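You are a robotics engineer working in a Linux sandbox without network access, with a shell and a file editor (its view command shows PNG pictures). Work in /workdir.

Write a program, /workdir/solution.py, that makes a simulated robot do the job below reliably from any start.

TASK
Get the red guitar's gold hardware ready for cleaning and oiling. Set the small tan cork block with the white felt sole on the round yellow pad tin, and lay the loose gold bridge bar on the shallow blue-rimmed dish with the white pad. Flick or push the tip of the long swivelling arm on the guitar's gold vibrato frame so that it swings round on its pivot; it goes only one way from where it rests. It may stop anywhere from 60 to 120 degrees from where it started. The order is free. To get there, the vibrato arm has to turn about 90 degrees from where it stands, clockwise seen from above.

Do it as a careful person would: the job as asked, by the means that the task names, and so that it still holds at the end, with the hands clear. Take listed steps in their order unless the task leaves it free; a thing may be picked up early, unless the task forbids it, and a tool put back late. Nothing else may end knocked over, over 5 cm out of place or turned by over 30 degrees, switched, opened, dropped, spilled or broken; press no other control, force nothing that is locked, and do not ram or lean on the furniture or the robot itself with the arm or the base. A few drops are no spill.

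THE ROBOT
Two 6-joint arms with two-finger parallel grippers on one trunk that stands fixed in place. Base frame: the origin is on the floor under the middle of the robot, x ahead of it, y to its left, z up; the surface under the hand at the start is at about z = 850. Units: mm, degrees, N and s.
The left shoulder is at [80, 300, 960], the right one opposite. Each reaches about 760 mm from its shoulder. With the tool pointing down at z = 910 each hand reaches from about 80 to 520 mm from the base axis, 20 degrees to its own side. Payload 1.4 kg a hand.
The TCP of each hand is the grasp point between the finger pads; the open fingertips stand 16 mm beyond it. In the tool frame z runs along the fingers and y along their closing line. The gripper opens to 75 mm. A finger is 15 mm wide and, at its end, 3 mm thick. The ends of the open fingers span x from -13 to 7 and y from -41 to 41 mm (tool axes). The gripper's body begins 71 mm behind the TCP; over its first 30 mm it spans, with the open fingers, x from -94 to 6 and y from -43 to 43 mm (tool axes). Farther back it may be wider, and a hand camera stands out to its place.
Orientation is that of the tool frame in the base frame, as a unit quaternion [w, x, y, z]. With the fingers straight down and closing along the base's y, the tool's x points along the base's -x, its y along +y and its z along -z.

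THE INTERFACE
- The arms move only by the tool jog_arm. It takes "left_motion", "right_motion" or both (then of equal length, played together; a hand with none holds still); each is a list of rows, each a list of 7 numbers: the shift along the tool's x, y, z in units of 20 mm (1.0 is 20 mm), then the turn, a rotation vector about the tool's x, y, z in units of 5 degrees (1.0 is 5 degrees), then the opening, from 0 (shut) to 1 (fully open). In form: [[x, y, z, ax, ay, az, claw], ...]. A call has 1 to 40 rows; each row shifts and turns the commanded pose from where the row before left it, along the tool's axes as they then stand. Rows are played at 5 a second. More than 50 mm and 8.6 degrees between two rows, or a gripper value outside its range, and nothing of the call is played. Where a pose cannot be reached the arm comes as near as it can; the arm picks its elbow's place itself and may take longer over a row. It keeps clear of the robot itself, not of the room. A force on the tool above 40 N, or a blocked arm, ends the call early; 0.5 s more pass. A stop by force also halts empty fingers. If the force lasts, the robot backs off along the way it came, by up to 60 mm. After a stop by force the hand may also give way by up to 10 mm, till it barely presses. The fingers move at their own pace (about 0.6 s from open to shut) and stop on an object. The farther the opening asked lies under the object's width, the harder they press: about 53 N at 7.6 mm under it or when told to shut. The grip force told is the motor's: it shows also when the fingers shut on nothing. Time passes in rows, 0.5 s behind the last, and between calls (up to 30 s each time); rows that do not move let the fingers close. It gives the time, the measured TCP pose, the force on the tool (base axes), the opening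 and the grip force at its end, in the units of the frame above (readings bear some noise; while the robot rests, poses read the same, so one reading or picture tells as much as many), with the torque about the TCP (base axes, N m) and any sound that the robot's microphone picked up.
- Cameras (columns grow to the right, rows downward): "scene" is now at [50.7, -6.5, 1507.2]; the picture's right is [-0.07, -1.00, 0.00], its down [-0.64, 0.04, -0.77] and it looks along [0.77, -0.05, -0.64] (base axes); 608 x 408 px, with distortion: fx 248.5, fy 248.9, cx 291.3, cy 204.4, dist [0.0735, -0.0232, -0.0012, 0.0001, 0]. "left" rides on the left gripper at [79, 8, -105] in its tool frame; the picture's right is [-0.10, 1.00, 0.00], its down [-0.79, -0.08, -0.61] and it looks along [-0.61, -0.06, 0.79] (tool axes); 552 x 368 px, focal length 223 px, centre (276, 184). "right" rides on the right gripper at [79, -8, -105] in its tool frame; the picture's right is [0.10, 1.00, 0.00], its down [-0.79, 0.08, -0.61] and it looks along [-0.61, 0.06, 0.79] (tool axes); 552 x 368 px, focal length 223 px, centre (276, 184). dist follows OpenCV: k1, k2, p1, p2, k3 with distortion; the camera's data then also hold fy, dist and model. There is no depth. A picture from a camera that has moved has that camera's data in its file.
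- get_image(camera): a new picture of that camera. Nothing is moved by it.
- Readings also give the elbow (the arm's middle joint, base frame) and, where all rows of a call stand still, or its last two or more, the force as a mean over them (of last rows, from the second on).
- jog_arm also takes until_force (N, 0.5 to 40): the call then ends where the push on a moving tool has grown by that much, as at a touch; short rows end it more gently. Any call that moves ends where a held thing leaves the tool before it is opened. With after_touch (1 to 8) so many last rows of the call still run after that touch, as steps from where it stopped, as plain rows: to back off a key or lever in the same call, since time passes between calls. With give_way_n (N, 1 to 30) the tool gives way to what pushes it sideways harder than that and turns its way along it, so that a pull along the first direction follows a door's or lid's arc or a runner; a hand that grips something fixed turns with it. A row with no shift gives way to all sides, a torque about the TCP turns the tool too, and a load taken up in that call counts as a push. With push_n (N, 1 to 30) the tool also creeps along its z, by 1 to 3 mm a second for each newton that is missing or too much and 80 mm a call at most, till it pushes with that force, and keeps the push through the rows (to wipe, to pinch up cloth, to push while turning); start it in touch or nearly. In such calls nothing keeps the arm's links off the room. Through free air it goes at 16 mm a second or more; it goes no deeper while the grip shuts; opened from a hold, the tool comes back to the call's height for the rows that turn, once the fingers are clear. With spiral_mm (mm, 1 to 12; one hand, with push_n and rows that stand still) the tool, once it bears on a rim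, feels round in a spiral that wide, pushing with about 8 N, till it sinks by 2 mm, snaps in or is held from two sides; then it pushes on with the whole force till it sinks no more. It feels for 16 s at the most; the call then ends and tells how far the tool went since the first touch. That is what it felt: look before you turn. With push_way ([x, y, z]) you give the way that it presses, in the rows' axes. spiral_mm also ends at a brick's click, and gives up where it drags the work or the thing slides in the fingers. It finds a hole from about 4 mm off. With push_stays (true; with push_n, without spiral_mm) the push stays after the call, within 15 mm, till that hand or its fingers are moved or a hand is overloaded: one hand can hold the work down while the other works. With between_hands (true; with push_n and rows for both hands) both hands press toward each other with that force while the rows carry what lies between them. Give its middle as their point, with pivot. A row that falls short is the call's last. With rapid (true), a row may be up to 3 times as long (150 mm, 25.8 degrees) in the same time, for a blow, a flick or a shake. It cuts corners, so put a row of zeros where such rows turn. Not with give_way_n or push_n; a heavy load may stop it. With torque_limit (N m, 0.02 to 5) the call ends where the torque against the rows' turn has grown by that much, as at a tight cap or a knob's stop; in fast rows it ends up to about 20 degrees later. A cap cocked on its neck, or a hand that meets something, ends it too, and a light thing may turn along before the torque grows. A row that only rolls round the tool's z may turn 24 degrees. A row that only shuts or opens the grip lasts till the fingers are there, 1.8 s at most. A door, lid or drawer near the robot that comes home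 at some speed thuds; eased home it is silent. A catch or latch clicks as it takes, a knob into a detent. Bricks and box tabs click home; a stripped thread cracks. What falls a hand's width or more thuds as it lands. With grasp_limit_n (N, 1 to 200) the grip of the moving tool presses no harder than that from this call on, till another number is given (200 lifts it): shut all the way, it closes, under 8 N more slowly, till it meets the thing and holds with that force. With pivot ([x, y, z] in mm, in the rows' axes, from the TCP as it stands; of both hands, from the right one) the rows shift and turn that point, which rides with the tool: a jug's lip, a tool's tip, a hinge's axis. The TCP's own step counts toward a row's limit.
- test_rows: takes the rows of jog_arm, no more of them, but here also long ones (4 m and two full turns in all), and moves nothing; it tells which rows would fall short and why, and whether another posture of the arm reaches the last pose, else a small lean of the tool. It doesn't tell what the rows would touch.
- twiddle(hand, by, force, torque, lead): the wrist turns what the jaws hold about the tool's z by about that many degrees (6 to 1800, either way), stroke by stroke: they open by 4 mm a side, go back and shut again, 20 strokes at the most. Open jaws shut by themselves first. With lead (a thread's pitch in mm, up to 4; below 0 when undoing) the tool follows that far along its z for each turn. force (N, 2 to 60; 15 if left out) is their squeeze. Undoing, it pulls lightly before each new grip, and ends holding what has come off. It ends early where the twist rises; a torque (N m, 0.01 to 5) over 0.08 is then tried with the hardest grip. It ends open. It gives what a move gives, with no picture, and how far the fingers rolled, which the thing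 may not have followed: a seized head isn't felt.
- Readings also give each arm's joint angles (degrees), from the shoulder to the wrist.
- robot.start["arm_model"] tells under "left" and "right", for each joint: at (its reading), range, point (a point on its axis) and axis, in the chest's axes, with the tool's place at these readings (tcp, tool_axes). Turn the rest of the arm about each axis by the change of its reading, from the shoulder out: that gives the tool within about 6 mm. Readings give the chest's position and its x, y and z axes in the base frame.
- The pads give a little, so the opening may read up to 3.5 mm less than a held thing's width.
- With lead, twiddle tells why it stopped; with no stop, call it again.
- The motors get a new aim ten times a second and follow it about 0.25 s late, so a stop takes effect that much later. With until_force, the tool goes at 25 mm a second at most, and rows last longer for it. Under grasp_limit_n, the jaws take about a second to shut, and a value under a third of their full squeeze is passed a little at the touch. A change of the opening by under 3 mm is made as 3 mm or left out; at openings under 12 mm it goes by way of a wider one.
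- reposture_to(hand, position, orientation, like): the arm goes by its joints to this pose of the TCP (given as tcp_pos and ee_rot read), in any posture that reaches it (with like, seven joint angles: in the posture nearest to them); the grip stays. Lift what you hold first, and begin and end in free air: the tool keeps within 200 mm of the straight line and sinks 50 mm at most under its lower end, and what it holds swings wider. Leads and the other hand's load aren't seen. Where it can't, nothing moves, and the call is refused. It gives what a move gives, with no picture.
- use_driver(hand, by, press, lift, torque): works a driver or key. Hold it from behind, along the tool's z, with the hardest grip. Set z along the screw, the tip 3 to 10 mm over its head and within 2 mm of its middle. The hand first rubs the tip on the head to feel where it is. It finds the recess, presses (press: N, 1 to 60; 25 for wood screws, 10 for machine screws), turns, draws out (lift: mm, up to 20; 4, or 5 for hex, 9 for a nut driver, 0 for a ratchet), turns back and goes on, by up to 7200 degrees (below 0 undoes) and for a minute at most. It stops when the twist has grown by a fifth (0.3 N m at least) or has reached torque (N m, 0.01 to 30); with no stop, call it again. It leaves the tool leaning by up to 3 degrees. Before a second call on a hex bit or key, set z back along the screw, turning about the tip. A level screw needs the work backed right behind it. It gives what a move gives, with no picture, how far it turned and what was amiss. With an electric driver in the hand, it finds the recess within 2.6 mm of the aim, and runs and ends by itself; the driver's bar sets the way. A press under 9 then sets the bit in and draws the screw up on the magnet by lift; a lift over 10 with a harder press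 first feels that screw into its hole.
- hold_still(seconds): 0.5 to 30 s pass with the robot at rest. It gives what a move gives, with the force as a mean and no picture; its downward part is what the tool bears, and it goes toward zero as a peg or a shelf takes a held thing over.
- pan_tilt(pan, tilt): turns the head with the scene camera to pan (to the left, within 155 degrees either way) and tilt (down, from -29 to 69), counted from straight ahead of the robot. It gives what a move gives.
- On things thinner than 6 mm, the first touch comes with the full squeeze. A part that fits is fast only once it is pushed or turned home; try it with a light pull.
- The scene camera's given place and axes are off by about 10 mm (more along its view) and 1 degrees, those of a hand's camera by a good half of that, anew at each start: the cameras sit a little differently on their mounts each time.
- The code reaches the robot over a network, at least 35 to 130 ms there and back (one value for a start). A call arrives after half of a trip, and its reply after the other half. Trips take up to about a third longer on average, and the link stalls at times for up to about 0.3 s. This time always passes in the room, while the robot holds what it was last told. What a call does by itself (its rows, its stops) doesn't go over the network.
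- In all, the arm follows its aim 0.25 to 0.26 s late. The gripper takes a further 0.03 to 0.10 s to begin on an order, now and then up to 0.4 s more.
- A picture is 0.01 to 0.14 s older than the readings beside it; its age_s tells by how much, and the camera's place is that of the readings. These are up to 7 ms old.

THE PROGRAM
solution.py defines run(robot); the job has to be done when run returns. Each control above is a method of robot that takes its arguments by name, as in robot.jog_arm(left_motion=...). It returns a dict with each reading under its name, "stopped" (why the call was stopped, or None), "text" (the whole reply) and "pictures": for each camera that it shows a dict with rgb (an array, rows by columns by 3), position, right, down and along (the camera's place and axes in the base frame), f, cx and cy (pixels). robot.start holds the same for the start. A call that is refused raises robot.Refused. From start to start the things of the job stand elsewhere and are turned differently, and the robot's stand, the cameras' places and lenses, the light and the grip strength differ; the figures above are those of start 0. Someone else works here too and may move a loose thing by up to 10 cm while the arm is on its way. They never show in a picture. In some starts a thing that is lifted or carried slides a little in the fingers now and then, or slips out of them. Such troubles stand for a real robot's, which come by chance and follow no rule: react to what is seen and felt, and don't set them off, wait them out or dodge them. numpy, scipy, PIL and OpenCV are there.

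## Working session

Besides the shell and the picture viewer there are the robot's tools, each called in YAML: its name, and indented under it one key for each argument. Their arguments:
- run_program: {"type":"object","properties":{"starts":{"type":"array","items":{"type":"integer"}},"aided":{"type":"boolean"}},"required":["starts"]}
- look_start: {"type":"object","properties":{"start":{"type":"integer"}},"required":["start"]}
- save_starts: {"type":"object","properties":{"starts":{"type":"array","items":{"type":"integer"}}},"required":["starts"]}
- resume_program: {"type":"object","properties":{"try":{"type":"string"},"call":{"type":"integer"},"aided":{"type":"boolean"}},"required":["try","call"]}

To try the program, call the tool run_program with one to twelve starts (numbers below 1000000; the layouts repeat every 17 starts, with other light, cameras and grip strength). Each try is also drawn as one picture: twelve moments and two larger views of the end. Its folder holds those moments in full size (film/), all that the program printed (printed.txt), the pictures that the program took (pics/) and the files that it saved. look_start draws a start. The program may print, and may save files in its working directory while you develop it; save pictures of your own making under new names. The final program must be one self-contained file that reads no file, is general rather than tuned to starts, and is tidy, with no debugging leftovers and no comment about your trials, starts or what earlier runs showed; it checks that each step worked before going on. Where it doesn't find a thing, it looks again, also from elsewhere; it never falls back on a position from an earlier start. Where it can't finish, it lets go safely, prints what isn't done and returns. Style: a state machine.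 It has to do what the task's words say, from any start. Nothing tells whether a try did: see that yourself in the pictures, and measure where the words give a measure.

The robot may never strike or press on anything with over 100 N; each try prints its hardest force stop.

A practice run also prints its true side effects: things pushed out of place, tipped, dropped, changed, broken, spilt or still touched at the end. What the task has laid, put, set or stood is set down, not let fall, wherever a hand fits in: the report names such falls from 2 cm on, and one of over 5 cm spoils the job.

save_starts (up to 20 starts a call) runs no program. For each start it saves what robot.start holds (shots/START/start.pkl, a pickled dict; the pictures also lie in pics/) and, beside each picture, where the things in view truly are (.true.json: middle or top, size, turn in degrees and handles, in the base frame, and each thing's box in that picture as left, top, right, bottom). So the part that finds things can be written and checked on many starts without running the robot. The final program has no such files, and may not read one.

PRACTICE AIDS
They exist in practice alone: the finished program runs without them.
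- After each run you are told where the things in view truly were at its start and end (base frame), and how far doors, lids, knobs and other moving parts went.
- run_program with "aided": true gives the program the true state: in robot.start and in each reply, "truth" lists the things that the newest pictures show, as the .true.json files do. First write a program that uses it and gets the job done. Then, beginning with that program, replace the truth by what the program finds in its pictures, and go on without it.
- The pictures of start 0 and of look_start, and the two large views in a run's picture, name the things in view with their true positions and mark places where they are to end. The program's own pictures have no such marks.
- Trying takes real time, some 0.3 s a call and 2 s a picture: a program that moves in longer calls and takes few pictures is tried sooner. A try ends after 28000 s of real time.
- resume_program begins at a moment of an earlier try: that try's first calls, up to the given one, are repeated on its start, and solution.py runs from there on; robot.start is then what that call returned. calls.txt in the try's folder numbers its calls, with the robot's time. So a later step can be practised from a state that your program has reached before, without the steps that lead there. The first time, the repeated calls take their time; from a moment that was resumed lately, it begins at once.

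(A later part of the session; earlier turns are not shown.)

run_program:
  starts: [200078,200150,200168,200186,200204,200222,200240,200258,200276]
  aided: true

```text
start 200078: the program ran to its end; ended at 219 s after 142 calls; force stops 0; side effects: none; picture: runs/033_start200078/film.png
truly, at the start (base frame, mm): felt polishing block middle [531.0, -282.0, 864.0], turned 121.0 degrees; oil pad tin middle [381.0, -215.0, 856.0], turned 147.0 degrees; gold guitar bridge middle [498.0, 28.0, 857.0], turned -170.0 degrees; alcohol pad dish middle [377.0, 145.0, 856.0], turned 8.0 degrees; vibrato arm middle [813.0, -21.0, 942.0], turned to 0.0 degrees (shut 0.0, open 130.0); guitar pick middle [448.0, -450.0, 851.0], turned -90.0 degrees; gold control knob middle [598.0, 172.0, 857.0], turned -90.0 degrees; gold control knob middle [635.0, 280.0, 857.0], turned -90.0 degrees; gold control knob middle [620.0, 210.0, 857.0], turned -90.0 degrees; soldering block middle [620.0, -485.0, 859.0], turned -90.0 degrees; brass wool tip cleaner middle [650.0, -670.0, 863.0], turned -90.0 degrees; guitar pick middle [596.0, -321.0, 851.0], turned 40.0 degrees; gold control knob middle [400.0, -70.0, 857.0], turned -90.0 degrees; copper earth claw middle [595.0, -805.0, 854.0], turned -65.0 degrees; tone link middle [747.0, 148.0, 905.0]; neck tone pot middle [762.0, 177.0, 914.0], turned -118.0 degrees
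truly, at the end (base frame, mm): felt polishing block middle [377.0, -215.0, 875.0], turned 135.0 degrees; oil pad tin middle [381.0, -215.0, 856.0], turned 147.0 degrees; gold guitar bridge middle [377.0, 148.0, 868.0], turned -165.0 degrees; alcohol pad dish middle [377.0, 145.0, 856.0], turned 8.0 degrees; vibrato arm middle [822.0, 43.0, 942.0], turned to 80.7 degrees (shut 0.0, open 130.0); guitar pick middle [448.0, -450.0, 851.0], turned -90.0 degrees; felt oil dauber middle [610.0, 430.0, 877.0], turned -55.0 degrees; guitar pick middle [596.0, -321.0, 851.0], turned 40.0 degrees; soldering block middle [620.0, -485.0, 859.0], turned -90.0 degrees; gold control knob middle [635.0, 280.0, 857.0], turned -90.0 degrees; gold control knob middle [620.0, 210.0, 857.0], turned -90.0 degrees; gold control knob middle [400.0, -70.0, 857.0], turned -90.0 degrees; gold control knob middle [598.0, 172.0, 857.0], turned -90.0 degrees; guitar pick middle [692.0, -379.0, 853.0], turned 110.0 degrees; brass wool tip cleaner middle [650.0, -670.0, 863.0], turned -90.0 degrees; gauss meter middle [774.0, 515.0, 863.0], turned -78.0 degrees
truly, parts that move: vibrato arm turns from 0 (shut) to 130 (open) degrees: 0 at the start, 0 to 80.7 on the way, 80.7 at the end; meter key slides from 0 (shut) to 2 (open) mm: -0 at the start, -0 to -0 on the way, -0 at the end; neck tone pot shaft turns from 0 (shut) to 300 (open) degrees: 95 at the start, 95 to 95 on the way, 95 at the end; bridge tone pot shaft turns from 0 (shut) to 300 (open) degrees: 205 at the start, 205 to 205 on the way, 205 at the end; vibrato rocker turns from -2 (shut) to 12 (open) degrees: -0 at the start, -0.3 to 0.6 on the way, 0.2 at the end; bridge volume pot shaft turns from 0 (shut) to 300 (open) degrees: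 260 at the start, 260 to 260 on the way, 260 at the end
CaSuChAiPuGaSuChAiPuGaSuChReGrCaPlSuChReGrCaPlSuChFi t 218.6 swing 83

start 200150: the program ran to its end; ended at 194 s after 132 calls; force stops 0; side effects: none; picture: runs/033_start200150/film.png
truly, at the start (base frame, mm): felt polishing block middle [534.0, 19.0, 864.0], turned 166.0 degrees; oil pad tin middle [393.0, -129.0, 856.0], turned -163.0 degrees; gold guitar bridge middle [480.0, 315.0, 857.0], turned 89.0 degrees; alcohol pad dish middle [401.0, 241.0, 856.0], turned 145.0 degrees; vibrato arm middle [813.0, 179.0, 942.0], turned to 0.0 degrees (shut 0.0, open 130.0); guitar pick middle [448.0, -250.0, 851.0], turned -90.0 degrees; gold control knob middle [400.0, 130.0, 857.0], turned -90.0 degrees; gold control knob middle [598.0, 372.0, 857.0], turned -90.0 degrees; soldering block middle [620.0, -285.0, 859.0], turned -90.0 degrees; guitar pick middle [596.0, -121.0, 851.0], turned 40.0 degrees; brass wool tip cleaner middle [650.0, -470.0, 863.0], turned -90.0 degrees; guitar pick middle [692.0, -179.0, 853.0], turned 110.0 degrees; soldering iron middle [719.0, -370.0, 898.0], turned 180.0 degrees; tone link middle [747.0, 348.0, 905.0]; iron stand middle [745.0, -370.0, 878.0], turned -90.0 degrees; copper earth claw middle [595.0, -605.0, 854.0], turned -65.0 degrees
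truly, at the end (base frame, mm): felt polishing block middle [393.0, -133.0, 875.0], turned 135.0 degrees; oil pad tin middle [393.0, -129.0, 856.0], turned -163.0 degrees; gold guitar bridge middle [397.0, 241.0, 868.0], turned 74.0 degrees; alcohol pad dish middle [401.0, 241.0, 856.0], turned 145.0 degrees; vibrato arm middle [824.0, 246.0, 942.0], turned to 84.9 degrees (shut 0.0, open 130.0); guitar pick middle [448.0, -250.0, 851.0], turned -90.0 degrees; gold control knob middle [598.0, 372.0, 857.0], turned -90.0 degrees; gold control knob middle [620.0, 410.0, 857.0], turned -90.0 degrees; gold control knob middle [400.0, 130.0, 857.0], turned -90.0 degrees; gold control knob middle [635.0, 480.0, 857.0], turned -90.0 degrees; soldering block middle [620.0, -285.0, 859.0], turned -90.0 degrees; brass wool tip cleaner middle [650.0, -470.0, 863.0], turned -90.0 degrees; copper earth claw middle [595.0, -605.0, 854.0], turned -65.0 degrees; felt oil dauber middle [610.0, 630.0, 877.0], turned -55.0 degrees; copper earth claw middle [655.0, -600.0, 854.0], turned 70.0 degrees; copper earth claw middle [625.0, -660.0, 854.0], turned -140.0 degrees
truly, parts that move: vibrato arm turns from 0 (shut) to 130 (open) degrees: 0 at the start, 0 to 84.9 on the way, 84.9 at the end; vibrato rocker turns from -2 (shut) to 12 (open) degrees: -0 at the start, -0.1 to 0.6 on the way, 0.2 at the end; bridge volume pot shaft turns from 0 (shut) to 300 (open) degrees: 260 at the start, 260 to 260 on the way, 260 at the end; bridge tone pot shaft turns from 0 (shut) to 300 (open) degrees: 205 at the start, 205 to 205 on the way, 205 at the end
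CaSuChAiPuGaSuChReGrCaPlSuChReGrCaPlSuChFi t 193.5 swing 87

start 200168: the program ran to its end; ended at 199 s after 130 calls; force stops 0; side effects: none; picture: runs/033_start200168/film.png
truly, at the start (base frame, mm): felt polishing block middle [469.0, -177.0, 864.0], turned 114.0 degrees; oil pad tin middle [412.0, -376.0, 856.0], turned -42.0 degrees; gold guitar bridge middle [503.0, 19.0, 857.0], turned -39.0 degrees; alcohol pad dish middle [502.0, 186.0, 856.0], turned -82.0 degrees; vibrato arm middle [813.0, -21.0, 942.0], turned to 0.0 degrees (shut 0.0, open 130.0); guitar pick middle [448.0, -450.0, 851.0], turned -90.0 degrees; guitar pick middle [596.0, -321.0, 851.0], turned 40.0 degrees; gold control knob middle [400.0, -70.0, 857.0], turned -90.0 degrees; gold control knob middle [598.0, 172.0, 857.0], turned -90.0 degrees; gold control knob middle [635.0, 280.0, 857.0], turned -90.0 degrees; gold control knob middle [620.0, 210.0, 857.0], turned -90.0 degrees; soldering block middle [620.0, -485.0, 859.0], turned -90.0 degrees; guitar pick middle [692.0, -379.0, 853.0], turned 110.0 degrees; tone link middle [747.0, 148.0, 905.0]; neck tone pot middle [762.0, 177.0, 914.0], turned -118.0 degrees; gauss meter middle [774.0, 515.0, 863.0], turned -78.0 degrees
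truly, at the end (base frame, mm): felt polishing block middle [409.0, -372.0, 875.0], turned 90.0 degrees; oil pad tin middle [412.0, -376.0, 856.0], turned -42.0 degrees; gold guitar bridge middle [499.0, 187.0, 868.0], turned -15.0 degrees; alcohol pad dish middle [502.0, 186.0, 856.0], turned -82.0 degrees; vibrato arm middle [821.0, 42.0, 942.0], turned to 79.0 degrees (shut 0.0, open 130.0); guitar pick middle [448.0, -450.0, 851.0], turned -90.0 degrees; felt oil dauber middle [610.0, 430.0, 877.0], turned -55.0 degrees; guitar pick middle [596.0, -321.0, 851.0], turned 40.0 degrees; soldering block middle [620.0, -485.0, 859.0], turned -90.0 degrees; gold control knob middle [635.0, 280.0, 857.0], turned -90.0 degrees; gold control knob middle [400.0, -70.0, 857.0], turned -90.0 degrees; gold control knob middle [620.0, 210.0, 857.0], turned -90.0 degrees; guitar pick middle [692.0, -379.0, 853.0], turned 110.0 degrees; gold control knob middle [598.0, 172.0, 857.0], turned -90.0 degrees; brass wool tip cleaner middle [650.0, -670.0, 863.0], turned -90.0 degrees; guitar pick middle [750.0, -397.0, 853.0], turned -15.0 degrees
truly, parts that move: vibrato arm turns from 0 (shut) to 130 (open) degrees: 0 at the start, 0 to 79 on the way, 79 at the end; neck tone pot shaft turns from 0 (shut) to 300 (open) degrees: 95 at the start, 95 to 95 on the way, 95 at the end; bridge tone pot shaft turns from 0 (shut) to 300 (open) degrees: 205 at the start, 205 to 205 on the way, 205 at the end; vibrato rocker turns from -2 (shut) to 12 (open) degrees: -0 at the start, -0.2 to 0.4 on the way, 0.2 at the end; bridge volume pot shaft turns from 0 (shut) to 300 (open) degrees: 260 at the start, 260 to 260 on the way, 260 at the end
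CaSuChAiPuGaSuChAiPuGaSuChReGrCaPlSuChReGrCaPlSuChFi t 199.0 swing 81

start 200186: the program ran to its end; ended at 201 s after 131 calls; force stops 0; side effects: none; picture: runs/033_start200186/film.png
truly, at the start (base frame, mm): felt polishing block middle [510.0, -154.0, 864.0], turned 50.0 degrees; oil pad tin middle [427.0, -270.0, 856.0], turned -66.0 degrees; gold guitar bridge middle [537.0, 20.0, 857.0], turned 126.0 degrees; alcohol pad dish middle [457.0, 222.0, 856.0], turned -27.0 degrees; vibrato arm middle [813.0, 79.0, 942.0], turned to 0.0 degrees (shut 0.0, open 130.0); guitar pick middle [448.0, -350.0, 851.0], turned -90.0 degrees; gold control knob middle [598.0, 272.0, 857.0], turned -90.0 degrees; guitar pick middle [596.0, -221.0, 851.0], turned 40.0 degrees; gold control knob middle [620.0, 310.0, 857.0], turned -90.0 degrees; soldering block middle [620.0, -385.0, 859.0], turned -90.0 degrees; gold control knob middle [635.0, 380.0, 857.0], turned -90.0 degrees; gold control knob middle [400.0, 30.0, 857.0], turned -90.0 degrees; guitar pick middle [692.0, -279.0, 853.0], turned 110.0 degrees; felt oil dauber middle [610.0, 530.0, 877.0], turned -55.0 degrees; tone link middle [747.0, 248.0, 905.0]; guitar pick middle [750.0, -297.0, 853.0], turned -15.0 degrees
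truly, at the end (base frame, mm): felt polishing block middle [425.0, -273.0, 875.0], turned 29.0 degrees; oil pad tin middle [427.0, -270.0, 856.0], turned -66.0 degrees; gold guitar bridge middle [460.0, 225.0, 868.0], turned 150.0 degrees; alcohol pad dish middle [458.0, 222.0, 856.0], turned -27.0 degrees; vibrato arm middle [823.0, 145.0, 942.0], turned to 83.2 degrees (shut 0.0, open 130.0); guitar pick middle [448.0, -350.0, 851.0], turned -90.0 degrees; soldering block middle [620.0, -385.0, 859.0], turned -90.0 degrees; felt oil dauber middle [610.0, 530.0, 877.0], turned -55.0 degrees; gold control knob middle [598.0, 272.0, 857.0], turned -90.0 degrees; gold control knob middle [635.0, 380.0, 857.0], turned -90.0 degrees; gold control knob middle [620.0, 310.0, 857.0], turned -90.0 degrees; guitar pick middle [596.0, -221.0, 851.0], turned 40.0 degrees; brass wool tip cleaner middle [650.0, -570.0, 863.0], turned -90.0 degrees; guitar pick middle [692.0, -279.0, 853.0], turned 110.0 degrees; gold control knob middle [400.0, 30.0, 857.0], turned -90.0 degrees; soldering iron middle [719.0, -470.0, 898.0], turned 180.0 degrees
truly, parts that move: vibrato arm turns from 0 (shut) to 130 (open) degrees: 0 at the start, 0 to 83.2 on the way, 83.2 at the end; bridge tone pot shaft turns from 0 (shut) to 300 (open) degrees: 205 at the start, 205 to 205 on the way, 205 at the end; bridge volume pot shaft turns from 0 (shut) to 300 (open) degrees: 260 at the start, 260 to 260 on the way, 260 at the end; vibrato rocker turns from -2 (shut) to 12 (open) degrees: -0 at the start, -0.1 to 0.7 on the way, 0.2 at the end; neck tone pot shaft turns from 0 (shut) to 300 (open) degrees: 95 at the start, 95 to 95 on the way, 95 at the end
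CaSuChAiPuGaSuChReGrCaPlSuChReGrCaPlSuChFi t 201.0 swing 84

start 200204: the program ran to its end; ended at 215 s after 142 calls; force stops 0; side effects: none; picture: runs/033_start200204/film.png
truly, at the start (base frame, mm): felt polishing block middle [462.0, -35.0, 864.0], turned 125.0 degrees; oil pad tin middle [533.0, -170.0, 856.0], turned -67.0 degrees; gold guitar bridge middle [467.0, 133.0, 857.0], turned -130.0 degrees; alcohol pad dish middle [443.0, 284.0, 856.0], turned -59.0 degrees; vibrato arm middle [813.0, 79.0, 942.0], turned to 0.0 degrees (shut 0.0, open 130.0); guitar pick middle [448.0, -350.0, 851.0], turned -90.0 degrees; gold control knob middle [598.0, 272.0, 857.0], turned -90.0 degrees; guitar pick middle [596.0, -221.0, 851.0], turned 40.0 degrees; gold control knob middle [620.0, 310.0, 857.0], turned -90.0 degrees; soldering block middle [620.0, -385.0, 859.0], turned -90.0 degrees; gold control knob middle [635.0, 380.0, 857.0], turned -90.0 degrees; gold control knob middle [400.0, 30.0, 857.0], turned -90.0 degrees; guitar pick middle [692.0, -279.0, 853.0], turned 110.0 degrees; felt oil dauber middle [610.0, 530.0, 877.0], turned -55.0 degrees; tone link middle [747.0, 248.0, 905.0]; guitar pick middle [750.0, -297.0, 853.0], turned -15.0 degrees
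truly, at the end (base frame, mm): felt polishing block middle [531.0, -172.0, 875.0], turned 105.0 degrees; oil pad tin middle [533.0, -170.0, 856.0], turned -67.0 degrees; gold guitar bridge middle [443.0, 287.0, 868.0], turned -105.0 degrees; alcohol pad dish middle [443.0, 284.0, 856.0], turned -59.0 degrees; vibrato arm middle [824.0, 145.0, 942.0], turned to 84.2 degrees (shut 0.0, open 130.0); guitar pick middle [448.0, -350.0, 851.0], turned -90.0 degrees; soldering block middle [620.0, -385.0, 859.0], turned -90.0 degrees; felt oil dauber middle [610.0, 530.0, 877.0], turned -55.0 degrees; gold control knob middle [598.0, 272.0, 857.0], turned -90.0 degrees; gold control knob middle [635.0, 380.0, 857.0], turned -90.0 degrees; gold control knob middle [620.0, 310.0, 857.0], turned -90.0 degrees; guitar pick middle [596.0, -221.0, 851.0], turned 40.0 degrees; brass wool tip cleaner middle [650.0, -570.0, 863.0], turned -90.0 degrees; guitar pick middle [692.0, -279.0, 853.0], turned 110.0 degrees; gold control knob middle [400.0, 30.0, 857.0], turned -90.0 degrees; soldering iron middle [719.0, -470.0, 898.0], turned 180.0 degrees
truly, parts that move: vibrato arm turns from 0 (shut) to 130 (open) degrees: 0 at the start, 0 to 84.2 on the way, 84.2 at the end; bridge tone pot shaft turns from 0 (shut) to 300 (open) degrees: 205 at the start, 205 to 205 on the way, 205 at the end; bridge volume pot shaft turns from 0 (shut) to 300 (open) degrees: 260 at the start, 260 to 260 on the way, 260 at the end; vibrato rocker turns from -2 (shut) to 12 (open) degrees: -0 at the start, -0.2 to 0.7 on the way, 0.2 at the end
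CaSuChAiPuGaSuChReGrCaPlSuChReGrCaPlSuChFi t 214.7 swing 86

start 200222: the program ran to its end; ended at 221 s after 147 calls; force stops 0; side effects: none; picture: runs/033_start200222/film.png
truly, at the start (base frame, mm): felt polishing block middle [425.0, -122.0, 864.0], turned -171.0 degrees; oil pad tin middle [526.0, -259.0, 856.0], turned 118.0 degrees; gold guitar bridge middle [462.0, -8.0, 857.0], turned 167.0 degrees; alcohol pad dish middle [459.0, 144.0, 856.0], turned 54.0 degrees; vibrato arm middle [813.0, -21.0, 942.0], turned to 0.0 degrees (shut 0.0, open 130.0); guitar pick middle [448.0, -450.0, 851.0], turned -90.0 degrees; guitar pick middle [596.0, -321.0, 851.0], turned 40.0 degrees; gold control knob middle [400.0, -70.0, 857.0], turned -90.0 degrees; gold control knob middle [598.0, 172.0, 857.0], turned -90.0 degrees; gold control knob middle [635.0, 280.0, 857.0], turned -90.0 degrees; gold control knob middle [620.0, 210.0, 857.0], turned -90.0 degrees; felt oil dauber middle [610.0, 430.0, 877.0], turned -55.0 degrees; soldering block middle [620.0, -485.0, 859.0], turned -90.0 degrees; guitar pick middle [692.0, -379.0, 853.0], turned 110.0 degrees; tone link middle [747.0, 148.0, 905.0]; neck tone pot middle [762.0, 177.0, 914.0], turned -118.0 degrees
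truly, at the end (base frame, mm): felt polishing block middle [524.0, -256.0, 875.0], turned 74.0 degrees; oil pad tin middle [526.0, -259.0, 856.0], turned 118.0 degrees; gold guitar bridge middle [456.0, 145.0, 868.0], turned 180.0 degrees; alcohol pad dish middle [459.0, 144.0, 856.0], turned 54.0 degrees; vibrato arm middle [823.0, 44.0, 942.0], turned to 82.8 degrees (shut 0.0, open 130.0); guitar pick middle [448.0, -450.0, 851.0], turned -90.0 degrees; felt oil dauber middle [610.0, 430.0, 877.0], turned -55.0 degrees; guitar pick middle [596.0, -321.0, 851.0], turned 40.0 degrees; soldering block middle [620.0, -485.0, 859.0], turned -90.0 degrees; gold control knob middle [635.0, 280.0, 857.0], turned -90.0 degrees; gold control knob middle [400.0, -70.0, 857.0], turned -90.0 degrees; gold control knob middle [620.0, 210.0, 857.0], turned -90.0 degrees; guitar pick middle [692.0, -379.0, 853.0], turned 110.0 degrees; gold control knob middle [598.0, 172.0, 857.0], turned -90.0 degrees; brass wool tip cleaner middle [650.0, -670.0, 863.0], turned -90.0 degrees; meter key middle [742.0, 508.0, 875.0], slid to -0.0 (shut 0.0, open 2.0)
truly, parts that move: vibrato arm turns from 0 (shut) to 130 (open) degrees: 0 at the start, 0 to 82.8 on the way, 82.8 at the end; meter key slides from 0 (shut) to 2 (open) mm: -0 at the start, -0 to -0 on the way, -0 at the end; neck tone pot shaft turns from 0 (shut) to 300 (open) degrees: 95 at the start, 95 to 95 on the way, 95 at the end; bridge tone pot shaft turns from 0 (shut) to 300 (open) degrees: 205 at the start, 205 to 205 on the way, 205 at the end; vibrato rocker turns from -2 (shut) to 12 (open) degrees: -0 at the start, -0.1 to 0.4 on the way, 0.2 at the end; bridge volume pot shaft turns from 0 (shut) to 300 (open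) degrees: 260 at the start, 260 to 260 on the way, 260 at the end
CaSuChAiPuGaSuChAiPuGaSuChReGrCaPlSuChReReReGrCaPlSuChFi t 220.5 swing 83

start 200240: the program ran to its end; ended at 218 s after 147 calls; force stops 0; side effects: none; picture: runs/033_start200240/film.png
truly, at the start (base frame, mm): felt polishing block middle [425.0, -29.0, 864.0], turned 17.0 degrees; oil pad tin middle [510.0, -151.0, 856.0], turned 39.0 degrees; gold guitar bridge middle [519.0, 146.0, 857.0], turned 154.0 degrees; alcohol pad dish middle [361.0, 236.0, 856.0], turned -13.0 degrees; vibrato arm middle [813.0, 79.0, 942.0], turned to 0.0 degrees (shut 0.0, open 130.0); guitar pick middle [448.0, -350.0, 851.0], turned -90.0 degrees; gold control knob middle [598.0, 272.0, 857.0], turned -90.0 degrees; guitar pick middle [596.0, -221.0, 851.0], turned 40.0 degrees; gold control knob middle [620.0, 310.0, 857.0], turned -90.0 degrees; soldering block middle [620.0, -385.0, 859.0], turned -90.0 degrees; gold control knob middle [635.0, 380.0, 857.0], turned -90.0 degrees; gold control knob middle [400.0, 30.0, 857.0], turned -90.0 degrees; guitar pick middle [692.0, -279.0, 853.0], turned 110.0 degrees; felt oil dauber middle [610.0, 530.0, 877.0], turned -55.0 degrees; guitar pick middle [750.0, -297.0, 853.0], turned -15.0 degrees; tone link middle [747.0, 248.0, 905.0]
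truly, at the end (base frame, mm): felt polishing block middle [507.0, -152.0, 875.0], turned 14.0 degrees; oil pad tin middle [510.0, -151.0, 856.0], turned 39.0 degrees; gold guitar bridge middle [361.0, 238.0, 868.0], turned 165.0 degrees; alcohol pad dish middle [361.0, 236.0, 856.0], turned -13.0 degrees; vibrato arm middle [822.0, 144.0, 942.0], turned to 82.0 degrees (shut 0.0, open 130.0); guitar pick middle [448.0, -350.0, 851.0], turned -90.0 degrees; felt oil dauber middle [610.0, 530.0, 877.0], turned -55.0 degrees; soldering block middle [620.0, -385.0, 859.0], turned -90.0 degrees; gold control knob middle [598.0, 272.0, 857.0], turned -90.0 degrees; gold control knob middle [635.0, 380.0, 857.0], turned -90.0 degrees; gold control knob middle [620.0, 310.0, 857.0], turned -90.0 degrees; guitar pick middle [596.0, -221.0, 851.0], turned 40.0 degrees; brass wool tip cleaner middle [650.0, -570.0, 863.0], turned -90.0 degrees; guitar pick middle [692.0, -279.0, 853.0], turned 110.0 degrees; gold control knob middle [400.0, 30.0, 857.0], turned -90.0 degrees; soldering iron middle [719.0, -470.0, 898.0], turned 180.0 degrees
truly, parts that move: vibrato arm turns from 0 (shut) to 130 (open) degrees: 0 at the start, 0 to 82 on the way, 82 at the end; bridge tone pot shaft turns from 0 (shut) to 300 (open) degrees: 205 at the start, 205 to 205 on the way, 205 at the end; bridge volume pot shaft turns from 0 (shut) to 300 (open) degrees: 260 at the start, 260 to 260 on the way, 260 at the end; neck tone pot shaft turns from 0 (shut) to 300 (open) degrees: 95 at the start, 95 to 95 on the way, 95 at the end; vibrato rocker turns from -2 (shut) to 12 (open) degrees: -0 at the start, -1 to 0.3 on the way, 0.2 at the end
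CaSuChAiPuGaSuChReGrCaPlSuChReGrCaPlSuChFi t 217.7 swing 83

start 200258: the program ran to its end; ended at 183 s after 125 calls; force stops 0; side effects: none; picture: runs/033_start200258/film.png
truly, at the start (base frame, mm): felt polishing block middle [540.0, 106.0, 864.0], turned 92.0 degrees; oil pad tin middle [458.0, -89.0, 856.0], turned -154.0 degrees; gold guitar bridge middle [432.0, 303.0, 857.0], turned -131.0 degrees; alcohol pad dish middle [445.0, 413.0, 856.0], turned 144.0 degrees; vibrato arm middle [813.0, 179.0, 942.0], turned to 0.0 degrees (shut 0.0, open 130.0); guitar pick middle [448.0, -250.0, 851.0], turned -90.0 degrees; gold control knob middle [400.0, 130.0, 857.0], turned -90.0 degrees; gold control knob middle [598.0, 372.0, 857.0], turned -90.0 degrees; soldering block middle [620.0, -285.0, 859.0], turned -90.0 degrees; guitar pick middle [596.0, -121.0, 851.0], turned 40.0 degrees; guitar pick middle [692.0, -179.0, 853.0], turned 110.0 degrees; soldering iron middle [719.0, -370.0, 898.0], turned 180.0 degrees; tone link middle [747.0, 348.0, 905.0]; iron stand middle [745.0, -370.0, 878.0], turned -90.0 degrees; guitar pick middle [750.0, -197.0, 853.0], turned -15.0 degrees; neck tone pot middle [762.0, 377.0, 914.0], turned -118.0 degrees
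truly, at the end (base frame, mm): felt polishing block middle [458.0, -92.0, 875.0], turned 46.0 degrees; oil pad tin middle [458.0, -89.0, 856.0], turned -154.0 degrees; gold guitar bridge middle [443.0, 413.0, 868.0], turned -119.0 degrees; alcohol pad dish middle [445.0, 413.0, 856.0], turned 144.0 degrees; vibrato arm middle [824.0, 245.0, 942.0], turned to 83.9 degrees (shut 0.0, open 130.0); guitar pick middle [448.0, -250.0, 851.0], turned -90.0 degrees; gold control knob middle [598.0, 372.0, 857.0], turned -90.0 degrees; gold control knob middle [620.0, 410.0, 857.0], turned -90.0 degrees; gold control knob middle [400.0, 130.0, 857.0], turned -90.0 degrees; gold control knob middle [635.0, 480.0, 857.0], turned -90.0 degrees; soldering block middle [620.0, -285.0, 859.0], turned -90.0 degrees; brass wool tip cleaner middle [650.0, -470.0, 863.0], turned -90.0 degrees; copper earth claw middle [595.0, -605.0, 854.0], turned -65.0 degrees; felt oil dauber middle [610.0, 630.0, 877.0], turned -55.0 degrees; copper earth claw middle [655.0, -600.0, 854.0], turned 70.0 degrees; copper earth claw middle [625.0, -660.0, 854.0], turned -140.0 degrees
truly, parts that move: vibrato arm turns from 0 (shut) to 130 (open) degrees: 0 at the start, 0 to 83.9 on the way, 83.9 at the end; vibrato rocker turns from -2 (shut) to 12 (open) degrees: -0 at the start, -0.2 to 0.4 on the way, 0.2 at the end; neck tone pot shaft turns from 0 (shut) to 300 (open) degrees: 95 at the start, 95 to 95 on the way, 95 at the end; bridge volume pot shaft turns from 0 (shut) to 300 (open) degrees: 260 at the start, 260 to 260 on the way, 260 at the end; bridge tone pot shaft turns from 0 (shut) to 300 (open) degrees: 205 at the start, 205 to 205 on the way, 205 at the end
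CaSuChAiPuGaSuChReGrCaPlSuChReGrCaPlSuChFi t 183.3 swing 86

start 200276: the program ran to its end; ended at 192 s after 130 calls; force stops 0; side effects: none; picture: runs/033_start200276/film.png
truly, at the start (base frame, mm): felt polishing block middle [496.0, -88.0, 864.0], turned -9.0 degrees; oil pad tin middle [461.0, -291.0, 856.0], turned 159.0 degrees; gold guitar bridge middle [422.0, 109.0, 857.0], turned -39.0 degrees; alcohol pad dish middle [495.0, 333.0, 856.0], turned -110.0 degrees; vibrato arm middle [813.0, 79.0, 942.0], turned to 0.0 degrees (shut 0.0, open 130.0); guitar pick middle [448.0, -350.0, 851.0], turned -90.0 degrees; gold control knob middle [598.0, 272.0, 857.0], turned -90.0 degrees; guitar pick middle [596.0, -221.0, 851.0], turned 40.0 degrees; gold control knob middle [620.0, 310.0, 857.0], turned -90.0 degrees; soldering block middle [620.0, -385.0, 859.0], turned -90.0 degrees; gold control knob middle [400.0, 30.0, 857.0], turned -90.0 degrees; guitar pick middle [692.0, -279.0, 853.0], turned 110.0 degrees; felt oil dauber middle [610.0, 530.0, 877.0], turned -55.0 degrees; tone link middle [747.0, 248.0, 905.0]; guitar pick middle [750.0, -297.0, 853.0], turned -15.0 degrees; neck tone pot middle [762.0, 277.0, 914.0], turned -118.0 degrees
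truly, at the end (base frame, mm): felt polishing block middle [456.0, -293.0, 875.0], turned -30.0 degrees; oil pad tin middle [461.0, -291.0, 856.0], turned 159.0 degrees; gold guitar bridge middle [492.0, 335.0, 868.0], turned -30.0 degrees; alcohol pad dish middle [495.0, 333.0, 856.0], turned -110.0 degrees; vibrato arm middle [822.0, 143.0, 942.0], turned to 81.2 degrees (shut 0.0, open 130.0); guitar pick middle [448.0, -350.0, 851.0], turned -90.0 degrees; soldering block middle [620.0, -385.0, 859.0], turned -90.0 degrees; felt oil dauber middle [610.0, 530.0, 877.0], turned -55.0 degrees; gold control knob middle [598.0, 272.0, 857.0], turned -90.0 degrees; gold control knob middle [635.0, 380.0, 857.0], turned -90.0 degrees; gold control knob middle [620.0, 310.0, 857.0], turned -90.0 degrees; guitar pick middle [596.0, -221.0, 851.0], turned 40.0 degrees; brass wool tip cleaner middle [650.0, -570.0, 863.0], turned -90.0 degrees; guitar pick middle [692.0, -279.0, 853.0], turned 110.0 degrees; gold control knob middle [400.0, 30.0, 857.0], turned -90.0 degrees; soldering iron middle [719.0, -470.0, 898.0], turned 180.0 degrees
truly, parts that move: vibrato arm turns from 0 (shut) to 130 (open) degrees: 0 at the start, 0 to 81.2 on the way, 81.2 at the end; bridge tone pot shaft turns from 0 (shut) to 300 (open) degrees: 205 at the start, 205 to 205 on the way, 205 at the end; bridge volume pot shaft turns from 0 (shut) to 300 (open) degrees: 260 at the start, 260 to 260 on the way, 260 at the end; vibrato rocker turns from -2 (shut) to 12 (open) degrees: -0 at the start, -0.1 to 0.9 on the way, 0.2 at the end
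CaSuChAiPuGaSuChReGrCaPlSuChReGrCaPlSuChFi t 191.6 swing 82
```

```bash
cd /workdir/tmp; cat build.py; python3 build.py final; wc /workdir/solution.py; cp /workdir/solution.py /workdir/tmp/final_v3.py
```

```text
import glob,sys
parts=sorted(glob.glob('/workdir/src/[0-9]*.py'))
src=''.join(open(p).read() for p in parts)
open('/workdir/tmp/sol.py','w').write(src)
if len(sys.argv)>1:
    for a in sys.argv[1:]:
        if a!='final': src+='\n\n'+open(f'/workdir/tmp/{a}.py').read()
    open('/workdir/solution.py','w').write(src)
 1438  7758 66656 /workdir/solution.py
```

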